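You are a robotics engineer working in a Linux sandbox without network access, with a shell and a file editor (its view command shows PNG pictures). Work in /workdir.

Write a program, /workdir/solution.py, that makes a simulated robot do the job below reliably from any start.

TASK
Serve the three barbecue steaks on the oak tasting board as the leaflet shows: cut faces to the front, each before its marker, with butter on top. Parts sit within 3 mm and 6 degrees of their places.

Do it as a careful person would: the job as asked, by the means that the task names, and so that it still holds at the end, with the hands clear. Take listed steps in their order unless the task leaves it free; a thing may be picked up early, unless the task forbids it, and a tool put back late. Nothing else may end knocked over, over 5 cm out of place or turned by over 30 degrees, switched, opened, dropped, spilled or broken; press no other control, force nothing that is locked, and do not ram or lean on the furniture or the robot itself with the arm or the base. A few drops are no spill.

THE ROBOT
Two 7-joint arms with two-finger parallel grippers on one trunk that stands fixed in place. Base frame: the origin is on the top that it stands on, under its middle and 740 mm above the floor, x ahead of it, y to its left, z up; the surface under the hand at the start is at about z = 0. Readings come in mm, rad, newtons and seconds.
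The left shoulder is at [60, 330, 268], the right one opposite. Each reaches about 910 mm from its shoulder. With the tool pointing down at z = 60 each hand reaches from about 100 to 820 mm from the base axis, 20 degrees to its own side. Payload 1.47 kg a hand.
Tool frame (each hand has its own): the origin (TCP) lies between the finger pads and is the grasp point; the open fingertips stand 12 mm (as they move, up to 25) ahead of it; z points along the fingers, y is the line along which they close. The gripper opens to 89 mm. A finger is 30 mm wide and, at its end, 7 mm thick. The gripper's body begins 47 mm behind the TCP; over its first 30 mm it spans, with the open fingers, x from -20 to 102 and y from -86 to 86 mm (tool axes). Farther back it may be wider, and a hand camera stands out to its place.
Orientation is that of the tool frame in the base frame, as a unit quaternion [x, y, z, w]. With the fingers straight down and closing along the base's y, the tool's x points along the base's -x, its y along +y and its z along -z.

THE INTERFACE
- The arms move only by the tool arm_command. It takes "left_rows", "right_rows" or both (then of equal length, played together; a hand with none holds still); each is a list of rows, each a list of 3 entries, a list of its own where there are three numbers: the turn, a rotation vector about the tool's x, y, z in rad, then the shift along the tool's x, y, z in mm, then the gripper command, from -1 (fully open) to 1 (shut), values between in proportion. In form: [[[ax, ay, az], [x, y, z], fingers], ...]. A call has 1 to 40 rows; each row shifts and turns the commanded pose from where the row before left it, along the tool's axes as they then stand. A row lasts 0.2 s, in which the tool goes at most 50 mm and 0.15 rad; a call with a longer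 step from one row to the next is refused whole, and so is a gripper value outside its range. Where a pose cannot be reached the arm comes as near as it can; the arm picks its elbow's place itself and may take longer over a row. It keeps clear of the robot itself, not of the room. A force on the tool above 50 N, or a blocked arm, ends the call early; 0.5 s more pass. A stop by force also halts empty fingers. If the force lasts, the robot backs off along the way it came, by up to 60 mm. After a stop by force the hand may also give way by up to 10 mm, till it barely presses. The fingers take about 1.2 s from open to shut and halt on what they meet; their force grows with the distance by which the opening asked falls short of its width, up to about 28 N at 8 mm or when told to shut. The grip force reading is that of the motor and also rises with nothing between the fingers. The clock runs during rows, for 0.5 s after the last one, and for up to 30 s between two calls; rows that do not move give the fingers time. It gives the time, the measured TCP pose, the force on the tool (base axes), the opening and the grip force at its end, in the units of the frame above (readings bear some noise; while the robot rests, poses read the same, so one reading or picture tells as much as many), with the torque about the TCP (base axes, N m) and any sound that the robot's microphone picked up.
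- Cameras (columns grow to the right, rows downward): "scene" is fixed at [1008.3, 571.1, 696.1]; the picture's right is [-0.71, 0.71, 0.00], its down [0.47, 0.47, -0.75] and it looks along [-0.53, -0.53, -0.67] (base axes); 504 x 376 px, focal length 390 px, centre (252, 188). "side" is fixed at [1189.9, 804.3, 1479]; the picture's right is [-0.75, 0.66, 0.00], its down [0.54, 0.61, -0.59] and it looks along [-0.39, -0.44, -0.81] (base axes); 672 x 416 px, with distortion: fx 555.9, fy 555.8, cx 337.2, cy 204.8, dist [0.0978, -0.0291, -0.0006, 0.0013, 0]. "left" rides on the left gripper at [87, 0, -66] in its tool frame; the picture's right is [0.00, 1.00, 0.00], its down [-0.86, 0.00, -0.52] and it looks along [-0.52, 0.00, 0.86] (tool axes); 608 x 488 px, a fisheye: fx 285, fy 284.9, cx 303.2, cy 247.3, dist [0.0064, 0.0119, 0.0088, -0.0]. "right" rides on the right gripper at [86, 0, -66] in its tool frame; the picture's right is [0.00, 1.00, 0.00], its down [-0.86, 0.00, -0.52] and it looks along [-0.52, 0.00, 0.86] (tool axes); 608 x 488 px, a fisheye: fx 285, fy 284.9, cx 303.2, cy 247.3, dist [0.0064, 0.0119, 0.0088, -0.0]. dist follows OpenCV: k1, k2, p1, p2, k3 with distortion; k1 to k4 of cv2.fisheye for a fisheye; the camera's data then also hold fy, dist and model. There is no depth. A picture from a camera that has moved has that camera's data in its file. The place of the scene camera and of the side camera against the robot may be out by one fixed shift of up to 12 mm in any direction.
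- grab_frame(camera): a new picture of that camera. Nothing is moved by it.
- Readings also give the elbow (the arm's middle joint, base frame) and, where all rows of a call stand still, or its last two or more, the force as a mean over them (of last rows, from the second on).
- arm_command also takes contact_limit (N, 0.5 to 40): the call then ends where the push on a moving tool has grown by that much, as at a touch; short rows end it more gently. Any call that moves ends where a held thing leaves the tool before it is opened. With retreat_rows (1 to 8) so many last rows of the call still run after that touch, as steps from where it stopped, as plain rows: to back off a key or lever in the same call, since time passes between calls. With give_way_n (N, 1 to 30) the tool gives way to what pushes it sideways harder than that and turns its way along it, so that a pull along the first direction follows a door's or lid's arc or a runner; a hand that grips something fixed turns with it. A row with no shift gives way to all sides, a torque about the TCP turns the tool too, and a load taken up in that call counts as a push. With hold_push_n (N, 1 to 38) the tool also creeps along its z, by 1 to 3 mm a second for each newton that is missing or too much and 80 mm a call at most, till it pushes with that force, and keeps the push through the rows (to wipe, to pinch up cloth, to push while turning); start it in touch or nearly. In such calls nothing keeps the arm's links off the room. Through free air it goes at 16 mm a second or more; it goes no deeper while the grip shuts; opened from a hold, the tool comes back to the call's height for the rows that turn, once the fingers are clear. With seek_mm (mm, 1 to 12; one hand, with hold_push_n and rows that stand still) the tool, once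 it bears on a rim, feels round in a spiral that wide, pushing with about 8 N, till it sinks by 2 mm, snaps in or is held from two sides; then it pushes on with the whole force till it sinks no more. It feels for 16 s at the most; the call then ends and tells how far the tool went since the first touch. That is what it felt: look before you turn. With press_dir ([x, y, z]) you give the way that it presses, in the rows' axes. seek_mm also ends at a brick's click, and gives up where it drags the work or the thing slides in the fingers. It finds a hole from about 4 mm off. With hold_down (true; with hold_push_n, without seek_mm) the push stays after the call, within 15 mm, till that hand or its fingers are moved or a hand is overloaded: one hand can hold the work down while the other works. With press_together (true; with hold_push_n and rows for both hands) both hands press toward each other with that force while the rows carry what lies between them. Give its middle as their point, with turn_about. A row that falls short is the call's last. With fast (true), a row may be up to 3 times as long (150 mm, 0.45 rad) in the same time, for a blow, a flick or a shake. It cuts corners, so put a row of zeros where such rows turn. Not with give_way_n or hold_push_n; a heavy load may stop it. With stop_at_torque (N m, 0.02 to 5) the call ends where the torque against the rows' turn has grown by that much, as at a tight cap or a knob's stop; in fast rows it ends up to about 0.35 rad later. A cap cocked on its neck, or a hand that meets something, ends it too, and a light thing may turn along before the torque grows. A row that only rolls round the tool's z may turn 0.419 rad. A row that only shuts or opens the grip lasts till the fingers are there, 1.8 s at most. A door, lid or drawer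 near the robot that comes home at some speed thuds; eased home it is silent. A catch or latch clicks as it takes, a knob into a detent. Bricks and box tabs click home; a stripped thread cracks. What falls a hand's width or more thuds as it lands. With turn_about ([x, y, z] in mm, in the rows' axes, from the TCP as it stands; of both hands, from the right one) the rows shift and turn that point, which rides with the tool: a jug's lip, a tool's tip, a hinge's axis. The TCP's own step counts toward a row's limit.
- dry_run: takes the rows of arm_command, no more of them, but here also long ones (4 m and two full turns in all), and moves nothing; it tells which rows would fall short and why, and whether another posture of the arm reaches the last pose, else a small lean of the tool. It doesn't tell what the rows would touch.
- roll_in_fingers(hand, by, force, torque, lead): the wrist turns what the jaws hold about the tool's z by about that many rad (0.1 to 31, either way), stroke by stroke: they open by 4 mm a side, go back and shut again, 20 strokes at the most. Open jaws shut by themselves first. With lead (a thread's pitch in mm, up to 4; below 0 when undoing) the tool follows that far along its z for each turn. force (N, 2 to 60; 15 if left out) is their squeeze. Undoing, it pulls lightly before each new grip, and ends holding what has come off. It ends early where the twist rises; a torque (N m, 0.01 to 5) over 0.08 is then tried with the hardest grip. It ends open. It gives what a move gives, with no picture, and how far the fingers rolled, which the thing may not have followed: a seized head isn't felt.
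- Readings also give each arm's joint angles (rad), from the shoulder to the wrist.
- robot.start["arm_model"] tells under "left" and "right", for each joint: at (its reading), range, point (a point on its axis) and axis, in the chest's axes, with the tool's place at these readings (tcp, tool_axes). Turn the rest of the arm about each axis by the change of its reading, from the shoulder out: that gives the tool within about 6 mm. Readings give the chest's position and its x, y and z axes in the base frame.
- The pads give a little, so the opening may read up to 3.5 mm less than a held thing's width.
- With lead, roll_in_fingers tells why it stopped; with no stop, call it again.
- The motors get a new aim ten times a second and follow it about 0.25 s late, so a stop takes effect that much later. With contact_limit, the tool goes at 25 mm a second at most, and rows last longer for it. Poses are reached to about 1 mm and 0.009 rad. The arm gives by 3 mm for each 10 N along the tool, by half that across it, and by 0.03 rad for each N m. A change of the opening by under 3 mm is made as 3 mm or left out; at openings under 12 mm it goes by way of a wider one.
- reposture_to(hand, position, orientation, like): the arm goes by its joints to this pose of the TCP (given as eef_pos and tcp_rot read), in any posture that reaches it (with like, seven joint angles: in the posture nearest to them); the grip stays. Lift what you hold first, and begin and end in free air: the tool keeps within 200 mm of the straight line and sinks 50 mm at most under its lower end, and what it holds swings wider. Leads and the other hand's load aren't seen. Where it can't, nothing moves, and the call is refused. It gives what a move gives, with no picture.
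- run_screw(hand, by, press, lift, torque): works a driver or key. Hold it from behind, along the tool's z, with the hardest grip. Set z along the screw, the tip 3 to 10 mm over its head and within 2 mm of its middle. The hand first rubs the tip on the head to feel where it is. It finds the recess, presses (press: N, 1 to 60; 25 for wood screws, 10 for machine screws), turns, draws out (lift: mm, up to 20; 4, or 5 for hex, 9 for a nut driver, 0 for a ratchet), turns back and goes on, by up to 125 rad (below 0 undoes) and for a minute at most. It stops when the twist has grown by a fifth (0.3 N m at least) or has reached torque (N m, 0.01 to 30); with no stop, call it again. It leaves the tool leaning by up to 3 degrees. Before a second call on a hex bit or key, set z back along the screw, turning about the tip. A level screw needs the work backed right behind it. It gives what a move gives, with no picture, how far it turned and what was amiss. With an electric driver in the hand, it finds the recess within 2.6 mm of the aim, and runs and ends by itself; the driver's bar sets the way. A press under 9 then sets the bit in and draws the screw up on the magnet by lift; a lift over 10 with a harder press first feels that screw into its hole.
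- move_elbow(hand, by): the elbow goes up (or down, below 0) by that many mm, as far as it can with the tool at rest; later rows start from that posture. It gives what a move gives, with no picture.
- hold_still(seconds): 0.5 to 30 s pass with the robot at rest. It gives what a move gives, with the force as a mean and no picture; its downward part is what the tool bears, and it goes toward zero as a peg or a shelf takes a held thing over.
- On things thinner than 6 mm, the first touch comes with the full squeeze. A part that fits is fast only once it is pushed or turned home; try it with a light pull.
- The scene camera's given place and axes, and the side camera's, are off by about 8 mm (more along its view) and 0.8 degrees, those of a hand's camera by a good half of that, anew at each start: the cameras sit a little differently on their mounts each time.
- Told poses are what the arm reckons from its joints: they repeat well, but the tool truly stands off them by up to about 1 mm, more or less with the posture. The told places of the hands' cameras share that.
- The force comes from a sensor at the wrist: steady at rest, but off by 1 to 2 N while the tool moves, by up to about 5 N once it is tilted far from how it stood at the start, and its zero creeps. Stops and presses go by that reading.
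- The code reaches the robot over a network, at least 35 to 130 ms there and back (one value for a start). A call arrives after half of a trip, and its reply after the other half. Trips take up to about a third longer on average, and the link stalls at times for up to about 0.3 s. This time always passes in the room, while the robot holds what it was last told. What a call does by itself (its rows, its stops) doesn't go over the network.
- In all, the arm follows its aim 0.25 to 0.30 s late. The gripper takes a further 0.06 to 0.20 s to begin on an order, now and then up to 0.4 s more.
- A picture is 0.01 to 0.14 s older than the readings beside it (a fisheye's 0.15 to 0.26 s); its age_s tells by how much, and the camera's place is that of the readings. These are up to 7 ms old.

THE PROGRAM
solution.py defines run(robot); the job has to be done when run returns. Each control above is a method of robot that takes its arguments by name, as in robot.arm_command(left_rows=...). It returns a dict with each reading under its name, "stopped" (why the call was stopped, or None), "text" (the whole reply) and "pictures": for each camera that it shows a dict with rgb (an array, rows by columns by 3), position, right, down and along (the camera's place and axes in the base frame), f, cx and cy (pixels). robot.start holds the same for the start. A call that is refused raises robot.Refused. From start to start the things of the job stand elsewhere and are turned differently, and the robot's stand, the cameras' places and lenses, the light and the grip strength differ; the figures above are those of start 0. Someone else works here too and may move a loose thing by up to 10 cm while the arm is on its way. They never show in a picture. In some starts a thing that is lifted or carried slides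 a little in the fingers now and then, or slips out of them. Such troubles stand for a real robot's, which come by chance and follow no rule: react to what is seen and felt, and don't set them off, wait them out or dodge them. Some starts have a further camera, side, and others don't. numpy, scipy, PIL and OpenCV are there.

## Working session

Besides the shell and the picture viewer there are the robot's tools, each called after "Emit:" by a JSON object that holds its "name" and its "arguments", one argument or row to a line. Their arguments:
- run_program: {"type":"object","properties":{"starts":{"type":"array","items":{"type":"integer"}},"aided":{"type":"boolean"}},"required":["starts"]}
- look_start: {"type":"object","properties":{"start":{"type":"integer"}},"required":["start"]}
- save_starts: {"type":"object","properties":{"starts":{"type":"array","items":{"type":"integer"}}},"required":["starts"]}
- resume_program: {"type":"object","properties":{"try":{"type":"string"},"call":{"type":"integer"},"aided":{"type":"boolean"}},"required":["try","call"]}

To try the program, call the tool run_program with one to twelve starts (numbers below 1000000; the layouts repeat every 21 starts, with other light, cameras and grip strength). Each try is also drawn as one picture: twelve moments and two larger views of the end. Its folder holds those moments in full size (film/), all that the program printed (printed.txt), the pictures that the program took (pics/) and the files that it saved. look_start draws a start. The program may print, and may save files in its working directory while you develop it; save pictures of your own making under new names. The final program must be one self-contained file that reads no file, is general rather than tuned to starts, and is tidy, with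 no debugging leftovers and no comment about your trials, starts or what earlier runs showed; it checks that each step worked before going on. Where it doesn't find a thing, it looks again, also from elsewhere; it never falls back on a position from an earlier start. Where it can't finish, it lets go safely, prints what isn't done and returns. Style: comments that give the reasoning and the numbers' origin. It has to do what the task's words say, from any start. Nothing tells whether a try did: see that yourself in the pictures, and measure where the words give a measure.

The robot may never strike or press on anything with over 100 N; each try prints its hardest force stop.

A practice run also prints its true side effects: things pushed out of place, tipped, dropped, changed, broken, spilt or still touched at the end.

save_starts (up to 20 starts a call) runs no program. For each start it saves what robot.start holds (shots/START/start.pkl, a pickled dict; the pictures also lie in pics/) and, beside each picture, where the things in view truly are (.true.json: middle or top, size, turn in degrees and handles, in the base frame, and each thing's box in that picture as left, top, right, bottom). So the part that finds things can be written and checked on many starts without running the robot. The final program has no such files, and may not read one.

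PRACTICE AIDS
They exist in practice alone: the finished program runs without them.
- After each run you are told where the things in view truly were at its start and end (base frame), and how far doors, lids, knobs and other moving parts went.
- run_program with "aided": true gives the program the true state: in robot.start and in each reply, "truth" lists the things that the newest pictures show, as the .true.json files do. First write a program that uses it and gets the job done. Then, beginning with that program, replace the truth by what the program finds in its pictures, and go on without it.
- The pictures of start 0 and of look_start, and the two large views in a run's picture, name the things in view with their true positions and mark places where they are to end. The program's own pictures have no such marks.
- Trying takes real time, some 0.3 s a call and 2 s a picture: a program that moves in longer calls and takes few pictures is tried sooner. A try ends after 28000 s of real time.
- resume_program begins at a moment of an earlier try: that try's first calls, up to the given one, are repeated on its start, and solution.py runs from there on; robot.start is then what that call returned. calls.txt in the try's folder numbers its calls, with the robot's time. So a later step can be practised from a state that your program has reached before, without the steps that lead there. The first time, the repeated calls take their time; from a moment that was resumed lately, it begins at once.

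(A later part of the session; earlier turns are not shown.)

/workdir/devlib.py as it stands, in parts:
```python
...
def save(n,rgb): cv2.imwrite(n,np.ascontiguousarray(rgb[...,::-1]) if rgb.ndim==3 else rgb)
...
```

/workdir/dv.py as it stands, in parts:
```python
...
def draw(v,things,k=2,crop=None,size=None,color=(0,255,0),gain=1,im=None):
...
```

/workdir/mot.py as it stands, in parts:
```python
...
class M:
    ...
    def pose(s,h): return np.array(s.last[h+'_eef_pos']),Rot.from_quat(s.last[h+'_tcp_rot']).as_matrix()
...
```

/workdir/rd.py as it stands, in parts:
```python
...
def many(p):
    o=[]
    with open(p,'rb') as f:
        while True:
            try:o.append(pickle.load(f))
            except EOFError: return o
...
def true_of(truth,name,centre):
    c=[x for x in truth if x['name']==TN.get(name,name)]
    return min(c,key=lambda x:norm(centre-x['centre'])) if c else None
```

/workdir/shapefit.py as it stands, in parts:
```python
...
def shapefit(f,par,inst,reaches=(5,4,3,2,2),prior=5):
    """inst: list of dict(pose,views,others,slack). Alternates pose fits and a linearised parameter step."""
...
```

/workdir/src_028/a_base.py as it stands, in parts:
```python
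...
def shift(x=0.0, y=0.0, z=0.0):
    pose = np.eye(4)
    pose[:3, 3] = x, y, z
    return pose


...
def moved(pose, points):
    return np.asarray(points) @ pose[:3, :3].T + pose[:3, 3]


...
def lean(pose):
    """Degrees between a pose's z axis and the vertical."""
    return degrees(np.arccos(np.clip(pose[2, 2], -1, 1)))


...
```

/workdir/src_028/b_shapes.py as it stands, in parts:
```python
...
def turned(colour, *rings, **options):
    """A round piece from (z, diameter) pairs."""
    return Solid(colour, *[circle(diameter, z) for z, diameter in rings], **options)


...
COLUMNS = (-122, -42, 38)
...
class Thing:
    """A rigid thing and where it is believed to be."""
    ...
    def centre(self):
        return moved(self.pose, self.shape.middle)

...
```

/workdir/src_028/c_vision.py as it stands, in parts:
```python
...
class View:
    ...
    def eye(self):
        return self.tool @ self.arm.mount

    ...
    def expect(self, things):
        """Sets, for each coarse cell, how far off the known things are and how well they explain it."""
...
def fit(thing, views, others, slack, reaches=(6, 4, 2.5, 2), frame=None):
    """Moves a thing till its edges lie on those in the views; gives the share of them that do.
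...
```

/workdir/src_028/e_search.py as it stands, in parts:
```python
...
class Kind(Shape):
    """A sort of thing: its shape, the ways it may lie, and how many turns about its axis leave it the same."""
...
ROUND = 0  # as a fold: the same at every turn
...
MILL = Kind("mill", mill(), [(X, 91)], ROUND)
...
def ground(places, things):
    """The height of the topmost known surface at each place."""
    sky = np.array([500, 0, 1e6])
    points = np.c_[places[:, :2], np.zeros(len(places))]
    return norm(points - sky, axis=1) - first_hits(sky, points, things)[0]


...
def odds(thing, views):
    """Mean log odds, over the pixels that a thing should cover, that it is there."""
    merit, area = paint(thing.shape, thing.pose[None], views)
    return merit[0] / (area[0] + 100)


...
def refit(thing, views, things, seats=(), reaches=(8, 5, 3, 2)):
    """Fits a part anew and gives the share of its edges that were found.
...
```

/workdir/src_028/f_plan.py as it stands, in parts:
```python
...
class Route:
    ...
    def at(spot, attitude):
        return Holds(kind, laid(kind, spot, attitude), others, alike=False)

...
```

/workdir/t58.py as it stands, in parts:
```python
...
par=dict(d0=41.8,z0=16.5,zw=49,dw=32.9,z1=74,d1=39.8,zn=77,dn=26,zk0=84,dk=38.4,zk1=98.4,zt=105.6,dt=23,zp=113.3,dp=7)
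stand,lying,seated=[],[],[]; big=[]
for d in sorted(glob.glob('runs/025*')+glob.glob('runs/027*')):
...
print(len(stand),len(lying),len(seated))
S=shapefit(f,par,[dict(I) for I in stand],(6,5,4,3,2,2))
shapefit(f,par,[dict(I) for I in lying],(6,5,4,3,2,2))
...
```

View /workdir/v/mill_a.png

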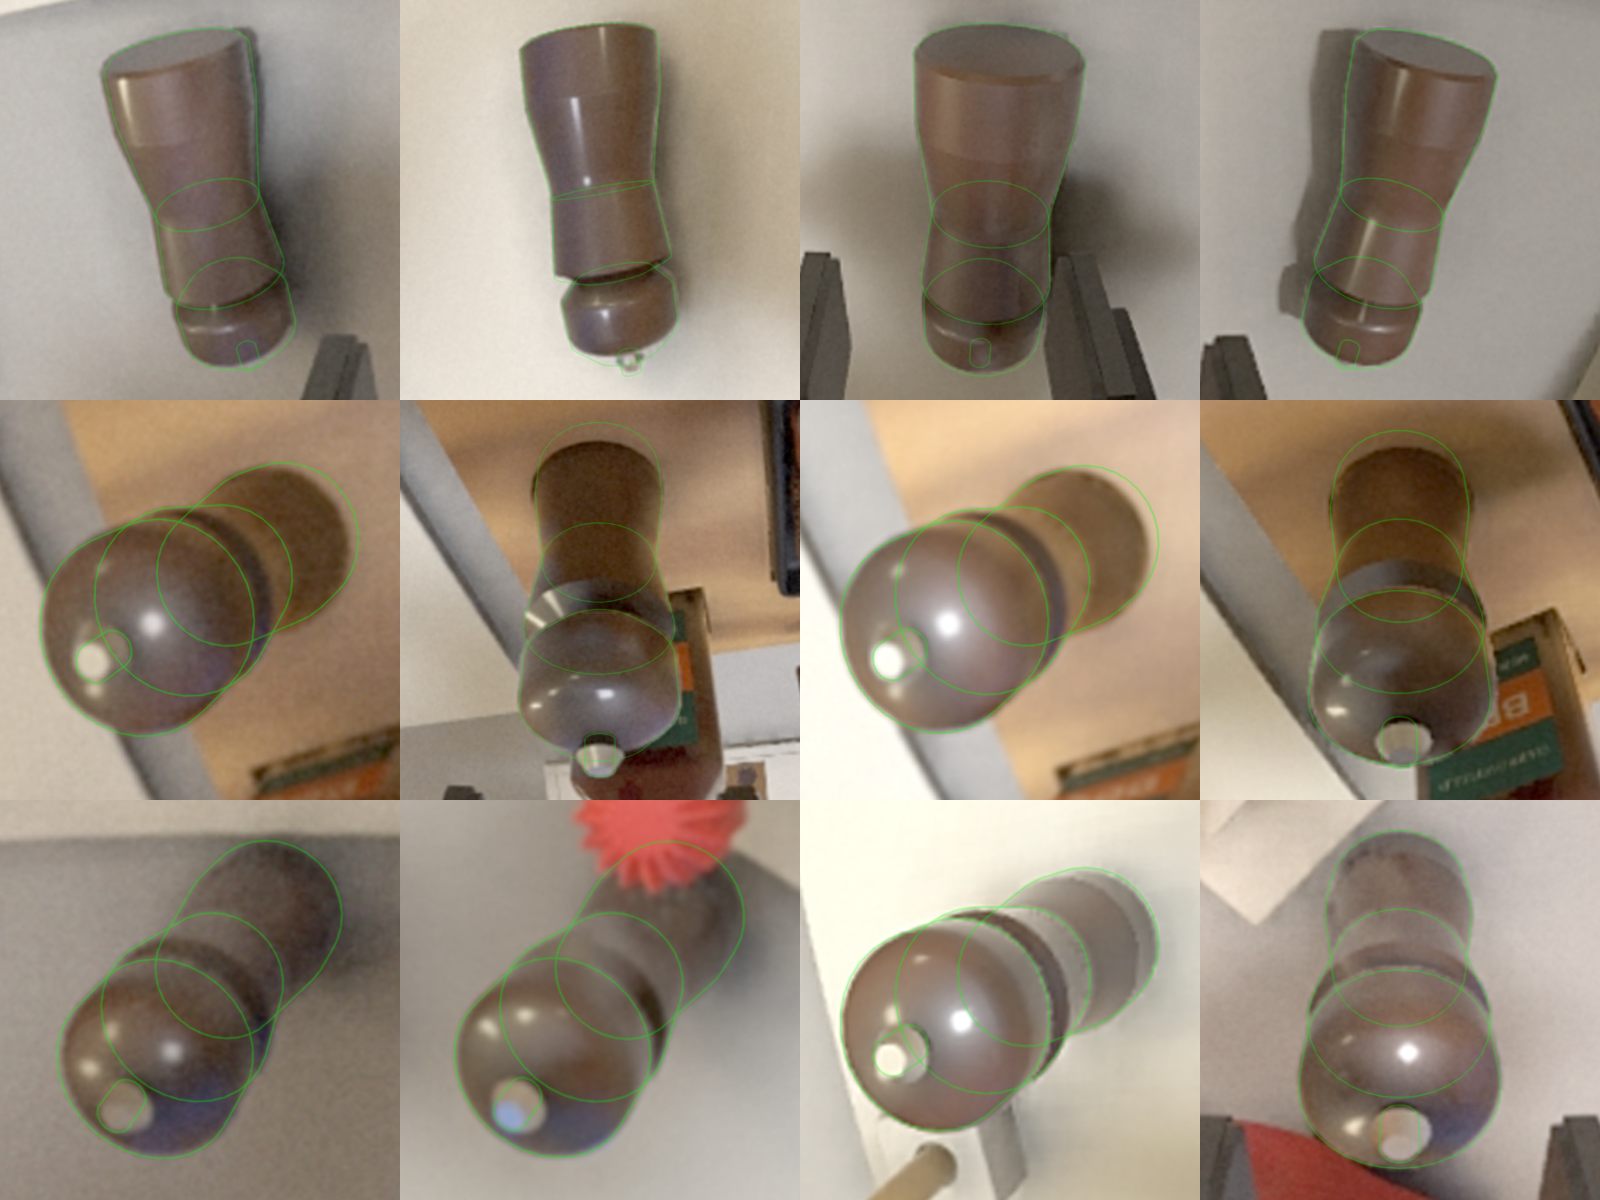

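```bash
cd /workdir && cat > t59.py <<'EOF'
src_=open('/workdir/t58.py').read()
a=src_.index('def f('); b=src_.index('stand,lying'); c=src_.index('S=shapefit')
exec(src_[:a]+src_[b:c])
def f(d0,z0,zw,dw,z1,d1,zk0,dk,zk1,zt,zp,dp):
    return [turned("walnut", (0, d0-3.5), (1.8, d0), (z0, d0), (zw, dw)), turned("walnut", (zw, dw), (z1, d1), (z1+3.5, 25.5)),
            turned("walnut", (z1+3.5, 25.5), (zk0, dk), (zk1, dk), (zt-2.5, 30), (zt,12)), turned("white", (zt, dp+4), (zp, dp))]
par=dict(d0=41.3,z0=19.8,zw=45,dw=32,z1=73,d1=39.3,zk0=82.2,dk=39,zk1=96,zt=103,zp=109.5,dp=6)
S=shapefit(f,par,[dict(I) for I in stand+lying],(5,4,3,2,2,2),prior=2)
for sh_ in (MILL,S):
    z=[]
    for I in seated:
        t=Thing('x',sh_,I['pose']); sh=fit(t,I['views'],I['others'],(3,3,5,.5,.5,4),(6,4,3,2)); z.append((*(inv(I['B'])@t.pose)[:3,3],sh))
    print(np.array(z).T)
    for grp in (lying,stand):
        z=[]
        for I in grp:
            t=Thing('x',sh_,I['pose']); sh=fit(t,I['views'],I['others'],(3,3,3,3,3,4),(6,4,3,2)); z.append((moved(t.pose,sh_.corners)[:,2].min()-ground(t.centre[None],I['others'])[0],lean(t.pose),sh))
        print(np.array(z).T)
o=[]
for I in lying[:4]+seated[:4]+stand[:4]:
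    t=Thing('x',S,I['pose']); fit(t,I['views'],I['others'],(3,3,3,3,3,4),(6,4,3,2)); v=min(I['views'],key=lambda v:abs(v.eye[:3,2]@t.pose[:3,2])); o.append(cv2.addWeighted(draw(v,[],3,t,400,gain=1.6),.6,draw(v,[t],3,t,400,gain=1.6),.4,0))
save('v/mill_b.png',np.vstack([np.hstack(o[i:i+4]) for i in (0,4,8)]))
EOF
export OMP_NUM_THREADS=1 OPENBLAS_NUM_THREADS=1; timeout 570 python t59.py
```

```text
11 12 14
{'d0': 41.2, 'z0': 19.8, 'zw': 44.5, 'dw': 31.9, 'z1': 73.1, 'd1': 39.4, 'zk0': 82.0, 'dk': 39.1, 'zk1': 96.3, 'zt': 105.0, 'zp': 127.3, 'dp': 2.3} share 0.63
[[123.15 123.63 123.55 123.5  122.04 123.15 123.61 123.15 124.05 124.4  123.57 123.73 123.06 123.79]
 [ -1.37  -0.02  -0.89  -0.32  -1.82  -1.01   0.4   -1.88  -0.92  -1.31  -1.52  -0.18  -1.16  -1.48]
 [  7.25   7.66   7.11   6.48   6.97   7.21   7.02   7.43   7.76   7.36   7.42   6.57   6.87   7.28]
 [  0.32   0.39   0.4    0.36   0.49   0.41   0.36   0.41   0.42   0.38   0.36   0.38   0.42   0.41]]
[[-0.19 -0.3  -1.37 -1.   -0.28 -1.54 -0.32 -0.78 -1.26 -0.04 -0.73  0.59]
 [92.25 91.51 91.84 91.84 91.46 93.18 92.05 91.37 92.14 91.19 91.65 90.27]
 [ 0.48  0.5   0.64  0.58  0.55  0.49  0.49  0.54  0.48  0.48  0.55  0.54]]
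[[-1.62 -0.45 -0.91 -0.56 -0.78 -1.42 -0.59 -0.73 -1.43 -0.89 -0.56]
 [ 1.55  0.43  0.2   0.35  0.49  0.3   0.03  1.    0.11  0.43  0.29]
 [ 0.44  0.59  0.58  0.57  0.58  0.58  0.47  0.48  0.54  0.53  0.53]]
[[123.66 124.   124.36 123.9  122.74 123.45 124.14 123.72 124.32 124.22 124.08 123.93 123.94 124.24]
 [ -0.79  -0.11  -0.5   -0.68  -1.58  -0.71   0.24  -1.33  -0.85  -1.13  -1.01  -0.01  -0.81  -1.01]
 [  8.51   8.71   8.19   7.7    7.67   8.47   8.88   8.54   8.45   8.53   8.32   7.58   7.94   8.32]
 [  0.33   0.34   0.41   0.35   0.51   0.43   0.4    0.44   0.38   0.38   0.4    0.39   0.42   0.44]]
[[ 0.2  -0.07 -1.05 -0.64  0.01 -0.98  0.21 -0.31 -0.72  0.01 -0.49  1.39]
 [92.23 91.8  91.85 92.19 91.68 93.22 92.05 91.54 92.37 91.71 91.83 90.96]
 [ 0.61  0.64  0.69  0.7   0.57  0.5   0.56  0.64  0.6   0.59  0.62  0.59]]
[[-0.27  0.53 -0.03  0.47  0.34 -0.39  0.06  0.1  -0.34  0.46  0.67]
 [ 0.24  0.09  0.28  0.18  0.07  0.15  0.42  0.24  0.32  0.1   0.17]
 [ 0.53  0.61  0.68  0.63  0.6   0.72  0.53  0.55  0.61  0.6   0.61]]
```

View /workdir/v/mill_b.png

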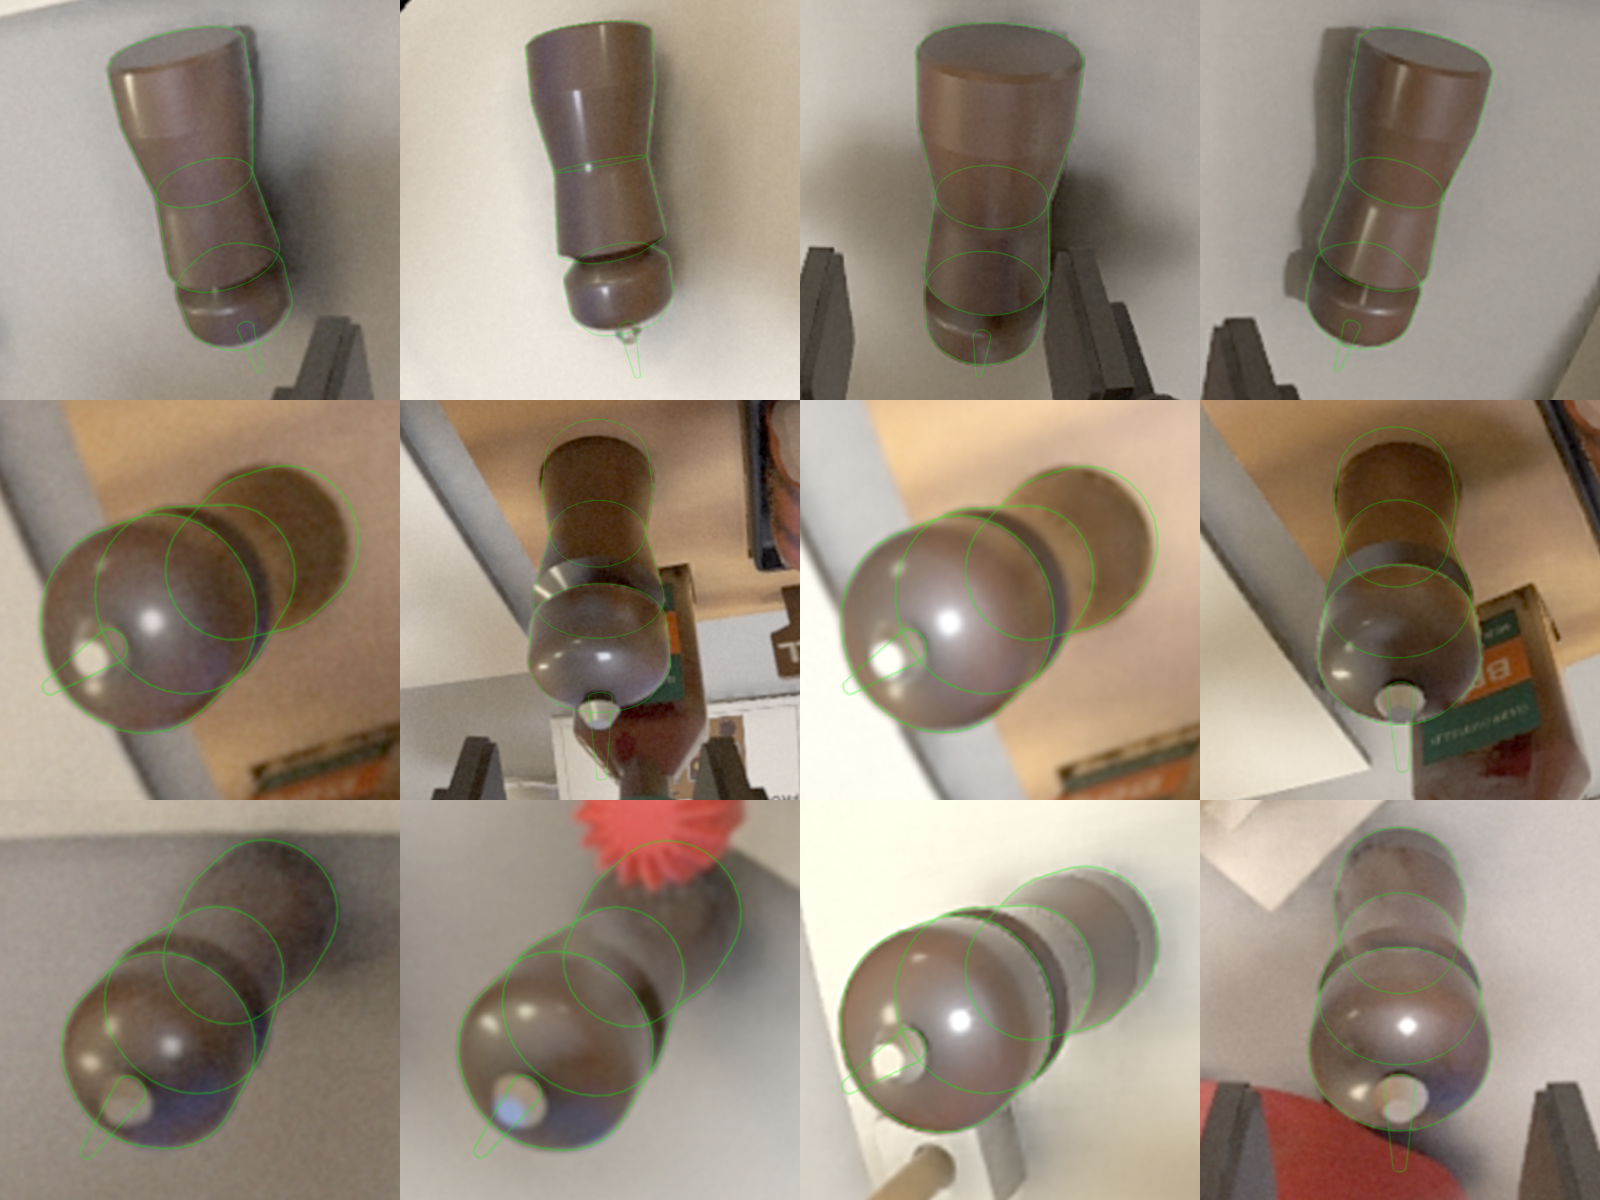

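```bash
cd /workdir && cat > t60.py <<'EOF'
src_=open('/workdir/t58.py').read()
a=src_.index('def f('); b=src_.index('stand,lying'); c=src_.index('S=shapefit')
exec(src_[:a]+src_[b:c])
def f(col,zt,zp):
    return Kind('mill',[turned("walnut", (0, 37.7), (1.8, 41.2), (19.8, 41.2), (44.6, 31.9)), turned("walnut", (44.6, 31.9), (73.1, 39.4), (76.6, 25.5)),
            turned("walnut", (76.6, 25.5), (82, 39.1), (96.3, 39.1), (zt-2.5, 30), (zt,12)), turned(col, (zt, 10), (zp, 6))],[(X,91.5)],ROUND)
for nm,sh_ in [('old',MILL)]+[(str(a),f(*a)) for a in (('walnut',104,111),('walnut',102.5,110),('white',104,111),('white',104,113))]:
    z=[]
    for I in seated:
        t=Thing('x',sh_,I['pose']); sh=fit(t,I['views'],I['others'],(3,3,5,.5,.5,4),(6,4,3,2)); p=(inv(I['B'])@t.pose)[:3,3]
        t=Thing('x',sh_,I['B']@shift(124,0,8))
        for v in I['views']: v.expect(I['others'])
        z.append((*p,sh,refit(t,I['views'],I['others'],[(I['B']@shift(124,0,8),True)])+.2*odds(t,I['views'])))
    print(nm,'seated',np.mean(z,0),'min',np.min(z,0)[3:],end=' ')
    for grp in (lying,stand):
        z=[]
        for I in grp:
            t=Thing('x',sh_,I['pose']); sh=fit(t,I['views'],I['others'],(3,3,3,3,3,4),(6,4,3,2)); z.append((moved(t.pose,sh_.corners)[:,2].min()-ground(t.centre[None],I['others'])[0],lean(t.pose),sh))
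        print(np.mean(z,0),end=' ')
    print()
EOF
export OMP_NUM_THREADS=1 OPENBLAS_NUM_THREADS=1; timeout 570 python t60.py; python - <<'EOF'
from rd import *
import collections
D=collections.defaultdict(list)
for d in sorted(glob.glob('runs/025*')+glob.glob('runs/027*')):
    E=many(d+'/events.pkl'); cur=None
    for i,e in enumerate(E):
        if e['tag']=='route': rt=e
        if e['tag']=='grip': g=e
        if e['tag']=='sight': s=e
        if e['tag']=='lower' and rt['direct']:
            n=rt['thing'][0].split()[-1]
            if n not in('butter','steak'): continue
            x=[q for q in E[i:i+6] if q['tag']=='examine']
            if not x: continue
            x=x[0]; at=x['at'][:3,3]; col=min(COLUMNS,key=lambda c:abs(c-at[0])); off=at[:2]-[col,17 if n=='butter' else 12]; B=[p for m,p,_ in x['state']['things'] if m=='board'][0]; B0=[p for m,p,_ in e['state']['things'] if m=='board'][0]
            T=rt['to'][:3,:3]; w=lambda v:(np.r_[v[:2],0]@T)[:2]
            goal=moved(B0,[col,17 if n=='butter' else 12,0]); bm=moved(B,[col,17 if n=='butter' else 12,0])-goal
            tr=true_of(x['truth'],rt['thing'][0],moved(B,at)); tb=[q for q in x['truth'] if 'board' in q['name']][0]
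            D[n].append(np.r_[w(B[:3,:3]@np.r_[off,0]),w(e['miss']),w(bm),g['miss'][:2],w(np.array(tr['centre'])-moved(B,at)),w(np.array(tb['centre'])-B[:3,3])])
for n in D:
    A=np.array(D[n]); print(n,len(A),'cols: seen off, lower miss, board moved, grip miss, true-seen part, true-seen board (tool x,y)\n',A.mean(0),'\n',A.std(0),'\n corr x',np.corrcoef(A[:,0::2].T)[0],'corr y',np.corrcoef(A[:,1::2].T)[0])
EOF
```

```text
11 12 14
old seated [123.45  -0.96   7.17   0.39   0.39] min [0.32 0.27] [-0.6  91.73  0.53] [-0.9   0.47  0.54] 
('walnut', 104, 111) seated [123.67  -0.83   8.59   0.46   0.42] min [0.37 0.3 ] [-0.15 91.85  0.64] [0.59 0.31 0.65] 
('walnut', 102.5, 110) seated [123.73  -0.84   8.79   0.45   0.43] min [0.37 0.31] [ 0.01 91.76  0.64] [0.55 0.26 0.64] 
('white', 104, 111) seated [123.39  -0.96   8.8    0.42   0.41] min [0.31 0.25] [-0.15 91.85  0.64] [0.68 0.6  0.58] 
('white', 104, 113) seated [123.64  -0.6    8.57   0.44   0.46] min [0.36 0.29] [-0.13 91.84  0.63] [0.4  0.22 0.61] 
steak 49 cols: seen off, lower miss, board moved, grip miss, true-seen part, true-seen board (tool x,y)
 [ 0.32  0.15  0.08  0.12  0.06 -0.08  0.02  0.06 -0.09  0.12  0.04 -0.14] 
 [0.75 0.43 0.34 0.42 0.18 0.19 0.38 0.32 0.78 0.66 0.48 0.53] 
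 corr x [ 1.    0.   -0.16  0.   -0.67 -0.07] corr y [ 1.    0.22 -0.2   0.21 -0.49 -0.45]
butter 42 cols: seen off, lower miss, board moved, grip miss, true-seen part, true-seen board (tool x,y)
 [ 0.34  0.3   0.01  0.09 -0.03 -0.22  0.08  0.02  0.25 -0.07  0.2  -0.09] 
 [0.4  0.45 0.34 0.41 0.22 0.15 0.22 0.27 0.5  0.56 0.53 0.61] 
 corr x [ 1.    0.31 -0.25  0.15 -0.1   0.12] corr y [ 1.    0.61 -0.48 -0.04 -0.14 -0.16]
```

```bash
cd /workdir && cmp solution.py v/solution_028.txt && echo same && wc -l solution.py && ls && cat ends.py && tail -3 ends.txt
```

```text
same
2031 solution.py
build.py
cal1.py
cal2.py
ck.py
colfit.py
d1.py
devlib.py
devtail.py
drop_m.json
drop_off.json
drop_s.json
drop_t.json
dv.py
e1.py
e2.py
e3.py
e4.py
ed.py
endpic.py
ends.py
ends.txt
kin.py
lg.py
mock.py
mot.py
o1.txt
o2.txt
p1.py
p10.py
p11.py
p12.py
p13.py
p14.py
p15.py
p16.py
p2.py
p3.py
p4.py
p5.py
p6.py
p7.py
p8.py
p9.py
pics
prof.out
rd.py
runs
s1.py
shapefit.py
shots
solution.py
src
src_019
src_025
src_027
src_028
start0
sv.py
t1.py
t10.py
t11.py
t12.py
t13.py
t14.py
t15.py
t2.py
t20.py
t21.py
t22.py
t23.py
t24.py
t3.py
t30.py
t31.py
t32.py
t33.py
t34.py
t35.py
t36.py
t37.py
t38.py
t39.py
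t4.py
t40.py
t41.py
t42.py
t43.py
t44.py
t45.py
t46.py
t47.py
t48.py
t5.py
t50.py
t51.py
t52.py
t53.py
t54.py
t55.py
t56.py
t57.py
t58.py
t59.py
t6.py
t60.py
t7.py
t8.py
t9.py
tall.py
unused.py
v
"""errors of the told true end positions; the board's rounded pose is refined, within its rounding, on the pocketed parts"""
import numpy as np,sys,itertools
K=['dish','steak','butter','marker','dip']; Yl=dict(dish=12,steak=12,butter=17,marker=86,dip=-74); Zl=dict(dish=24,steak=34,butter=55,marker=38,dip=30); C=[-122,-42,38]; ALL={k:[] for k in K}
for l in open('/workdir/ends.txt'):
    w=l.split()
    if sys.argv[1:] and not int(sys.argv[1])<=int(w[0]): continue
    b=np.array(eval(w[1]),float); P=np.array([eval(x) for x in w[3:]],float)
    def errs(b):
        a=np.radians(b[3]); L=(P[:,:2]-b[:2])@np.array([[np.cos(a),-np.sin(a)],[np.sin(a),np.cos(a)]]); E=[]; used=set()
        for i,p in enumerate(L):
            k=K[i%5]; c=min(range(3),key=lambda j:abs(C[j]-p[0])) if k in('dish','butter') else i//5; used.add((k,c))
            f={'dish':180,'marker':180,'steak':360}.get(k); E.append([p[0]-C[c],p[1]-Yl[k],P[i,2]-Zl[k],abs((P[i,3]-b[3]+f/2)%f-f/2) if f else 0])
        assert len(used)==15; return np.array(E)
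    g=np.linspace(-.5,.5,7); best=min((b+[x,y,0,t] for x in g for y in g for t in g),key=lambda b:(errs(b)[[0,4,5,9,10,14],:2]**2).sum()); E=errs(best); E0=errs(b)
    for i,e in enumerate(E): ALL[K[i%5]].append(e[:2])
    print(w[0],' '.join(f"{k} {np.linalg.norm(E[j::5,:3],axis=1).max():.1f}/{E[j::5,3].max():.0f}" for j,k in enumerate(K)),f'| unrefined worst {np.linalg.norm(E0[:,:3],axis=1).max():.1f}')
for k in K: print(k,'mean',np.mean(ALL[k],0).round(2),'sd',np.std(ALL[k],0).round(2))
307 532,-10,11,93 | 522,-52,24,93 526,-133,34,93 522,-133,55,0 453,-136,38,93 612,-129,30,0 525,-133,24,93 522,-52,34,93 517,-53,55,0 449,-57,38,-87 608,-48,30,0 518,27,24,93 518,27,34,93 513,25,55,0 446,23,38,93 604,31,30,0
308 513,29,11,88 | 497,-93,24,88 497,-93,34,88 492,-94,55,0 424,-90,38,88 583,-96,30,0 499,-14,24,88 499,-13,34,88 497,67,55,0 426,-11,38,-92 585,-15,30,0 502,67,24,88 501,68,34,88 495,-13,55,0 429,69,38,-92 587,64,30,0
309 536,-8,11,93 | 526,-51,24,93 531,-132,34,93 517,28,55,0 456,-135,38,93 616,-126,30,0 530,-131,24,93 527,-51,34,93 521,-52,55,0 452,-55,38,-87 612,-46,30,0 522,30,24,93 522,29,34,93 526,-132,55,0 448,26,38,93 607,33,30,0
```

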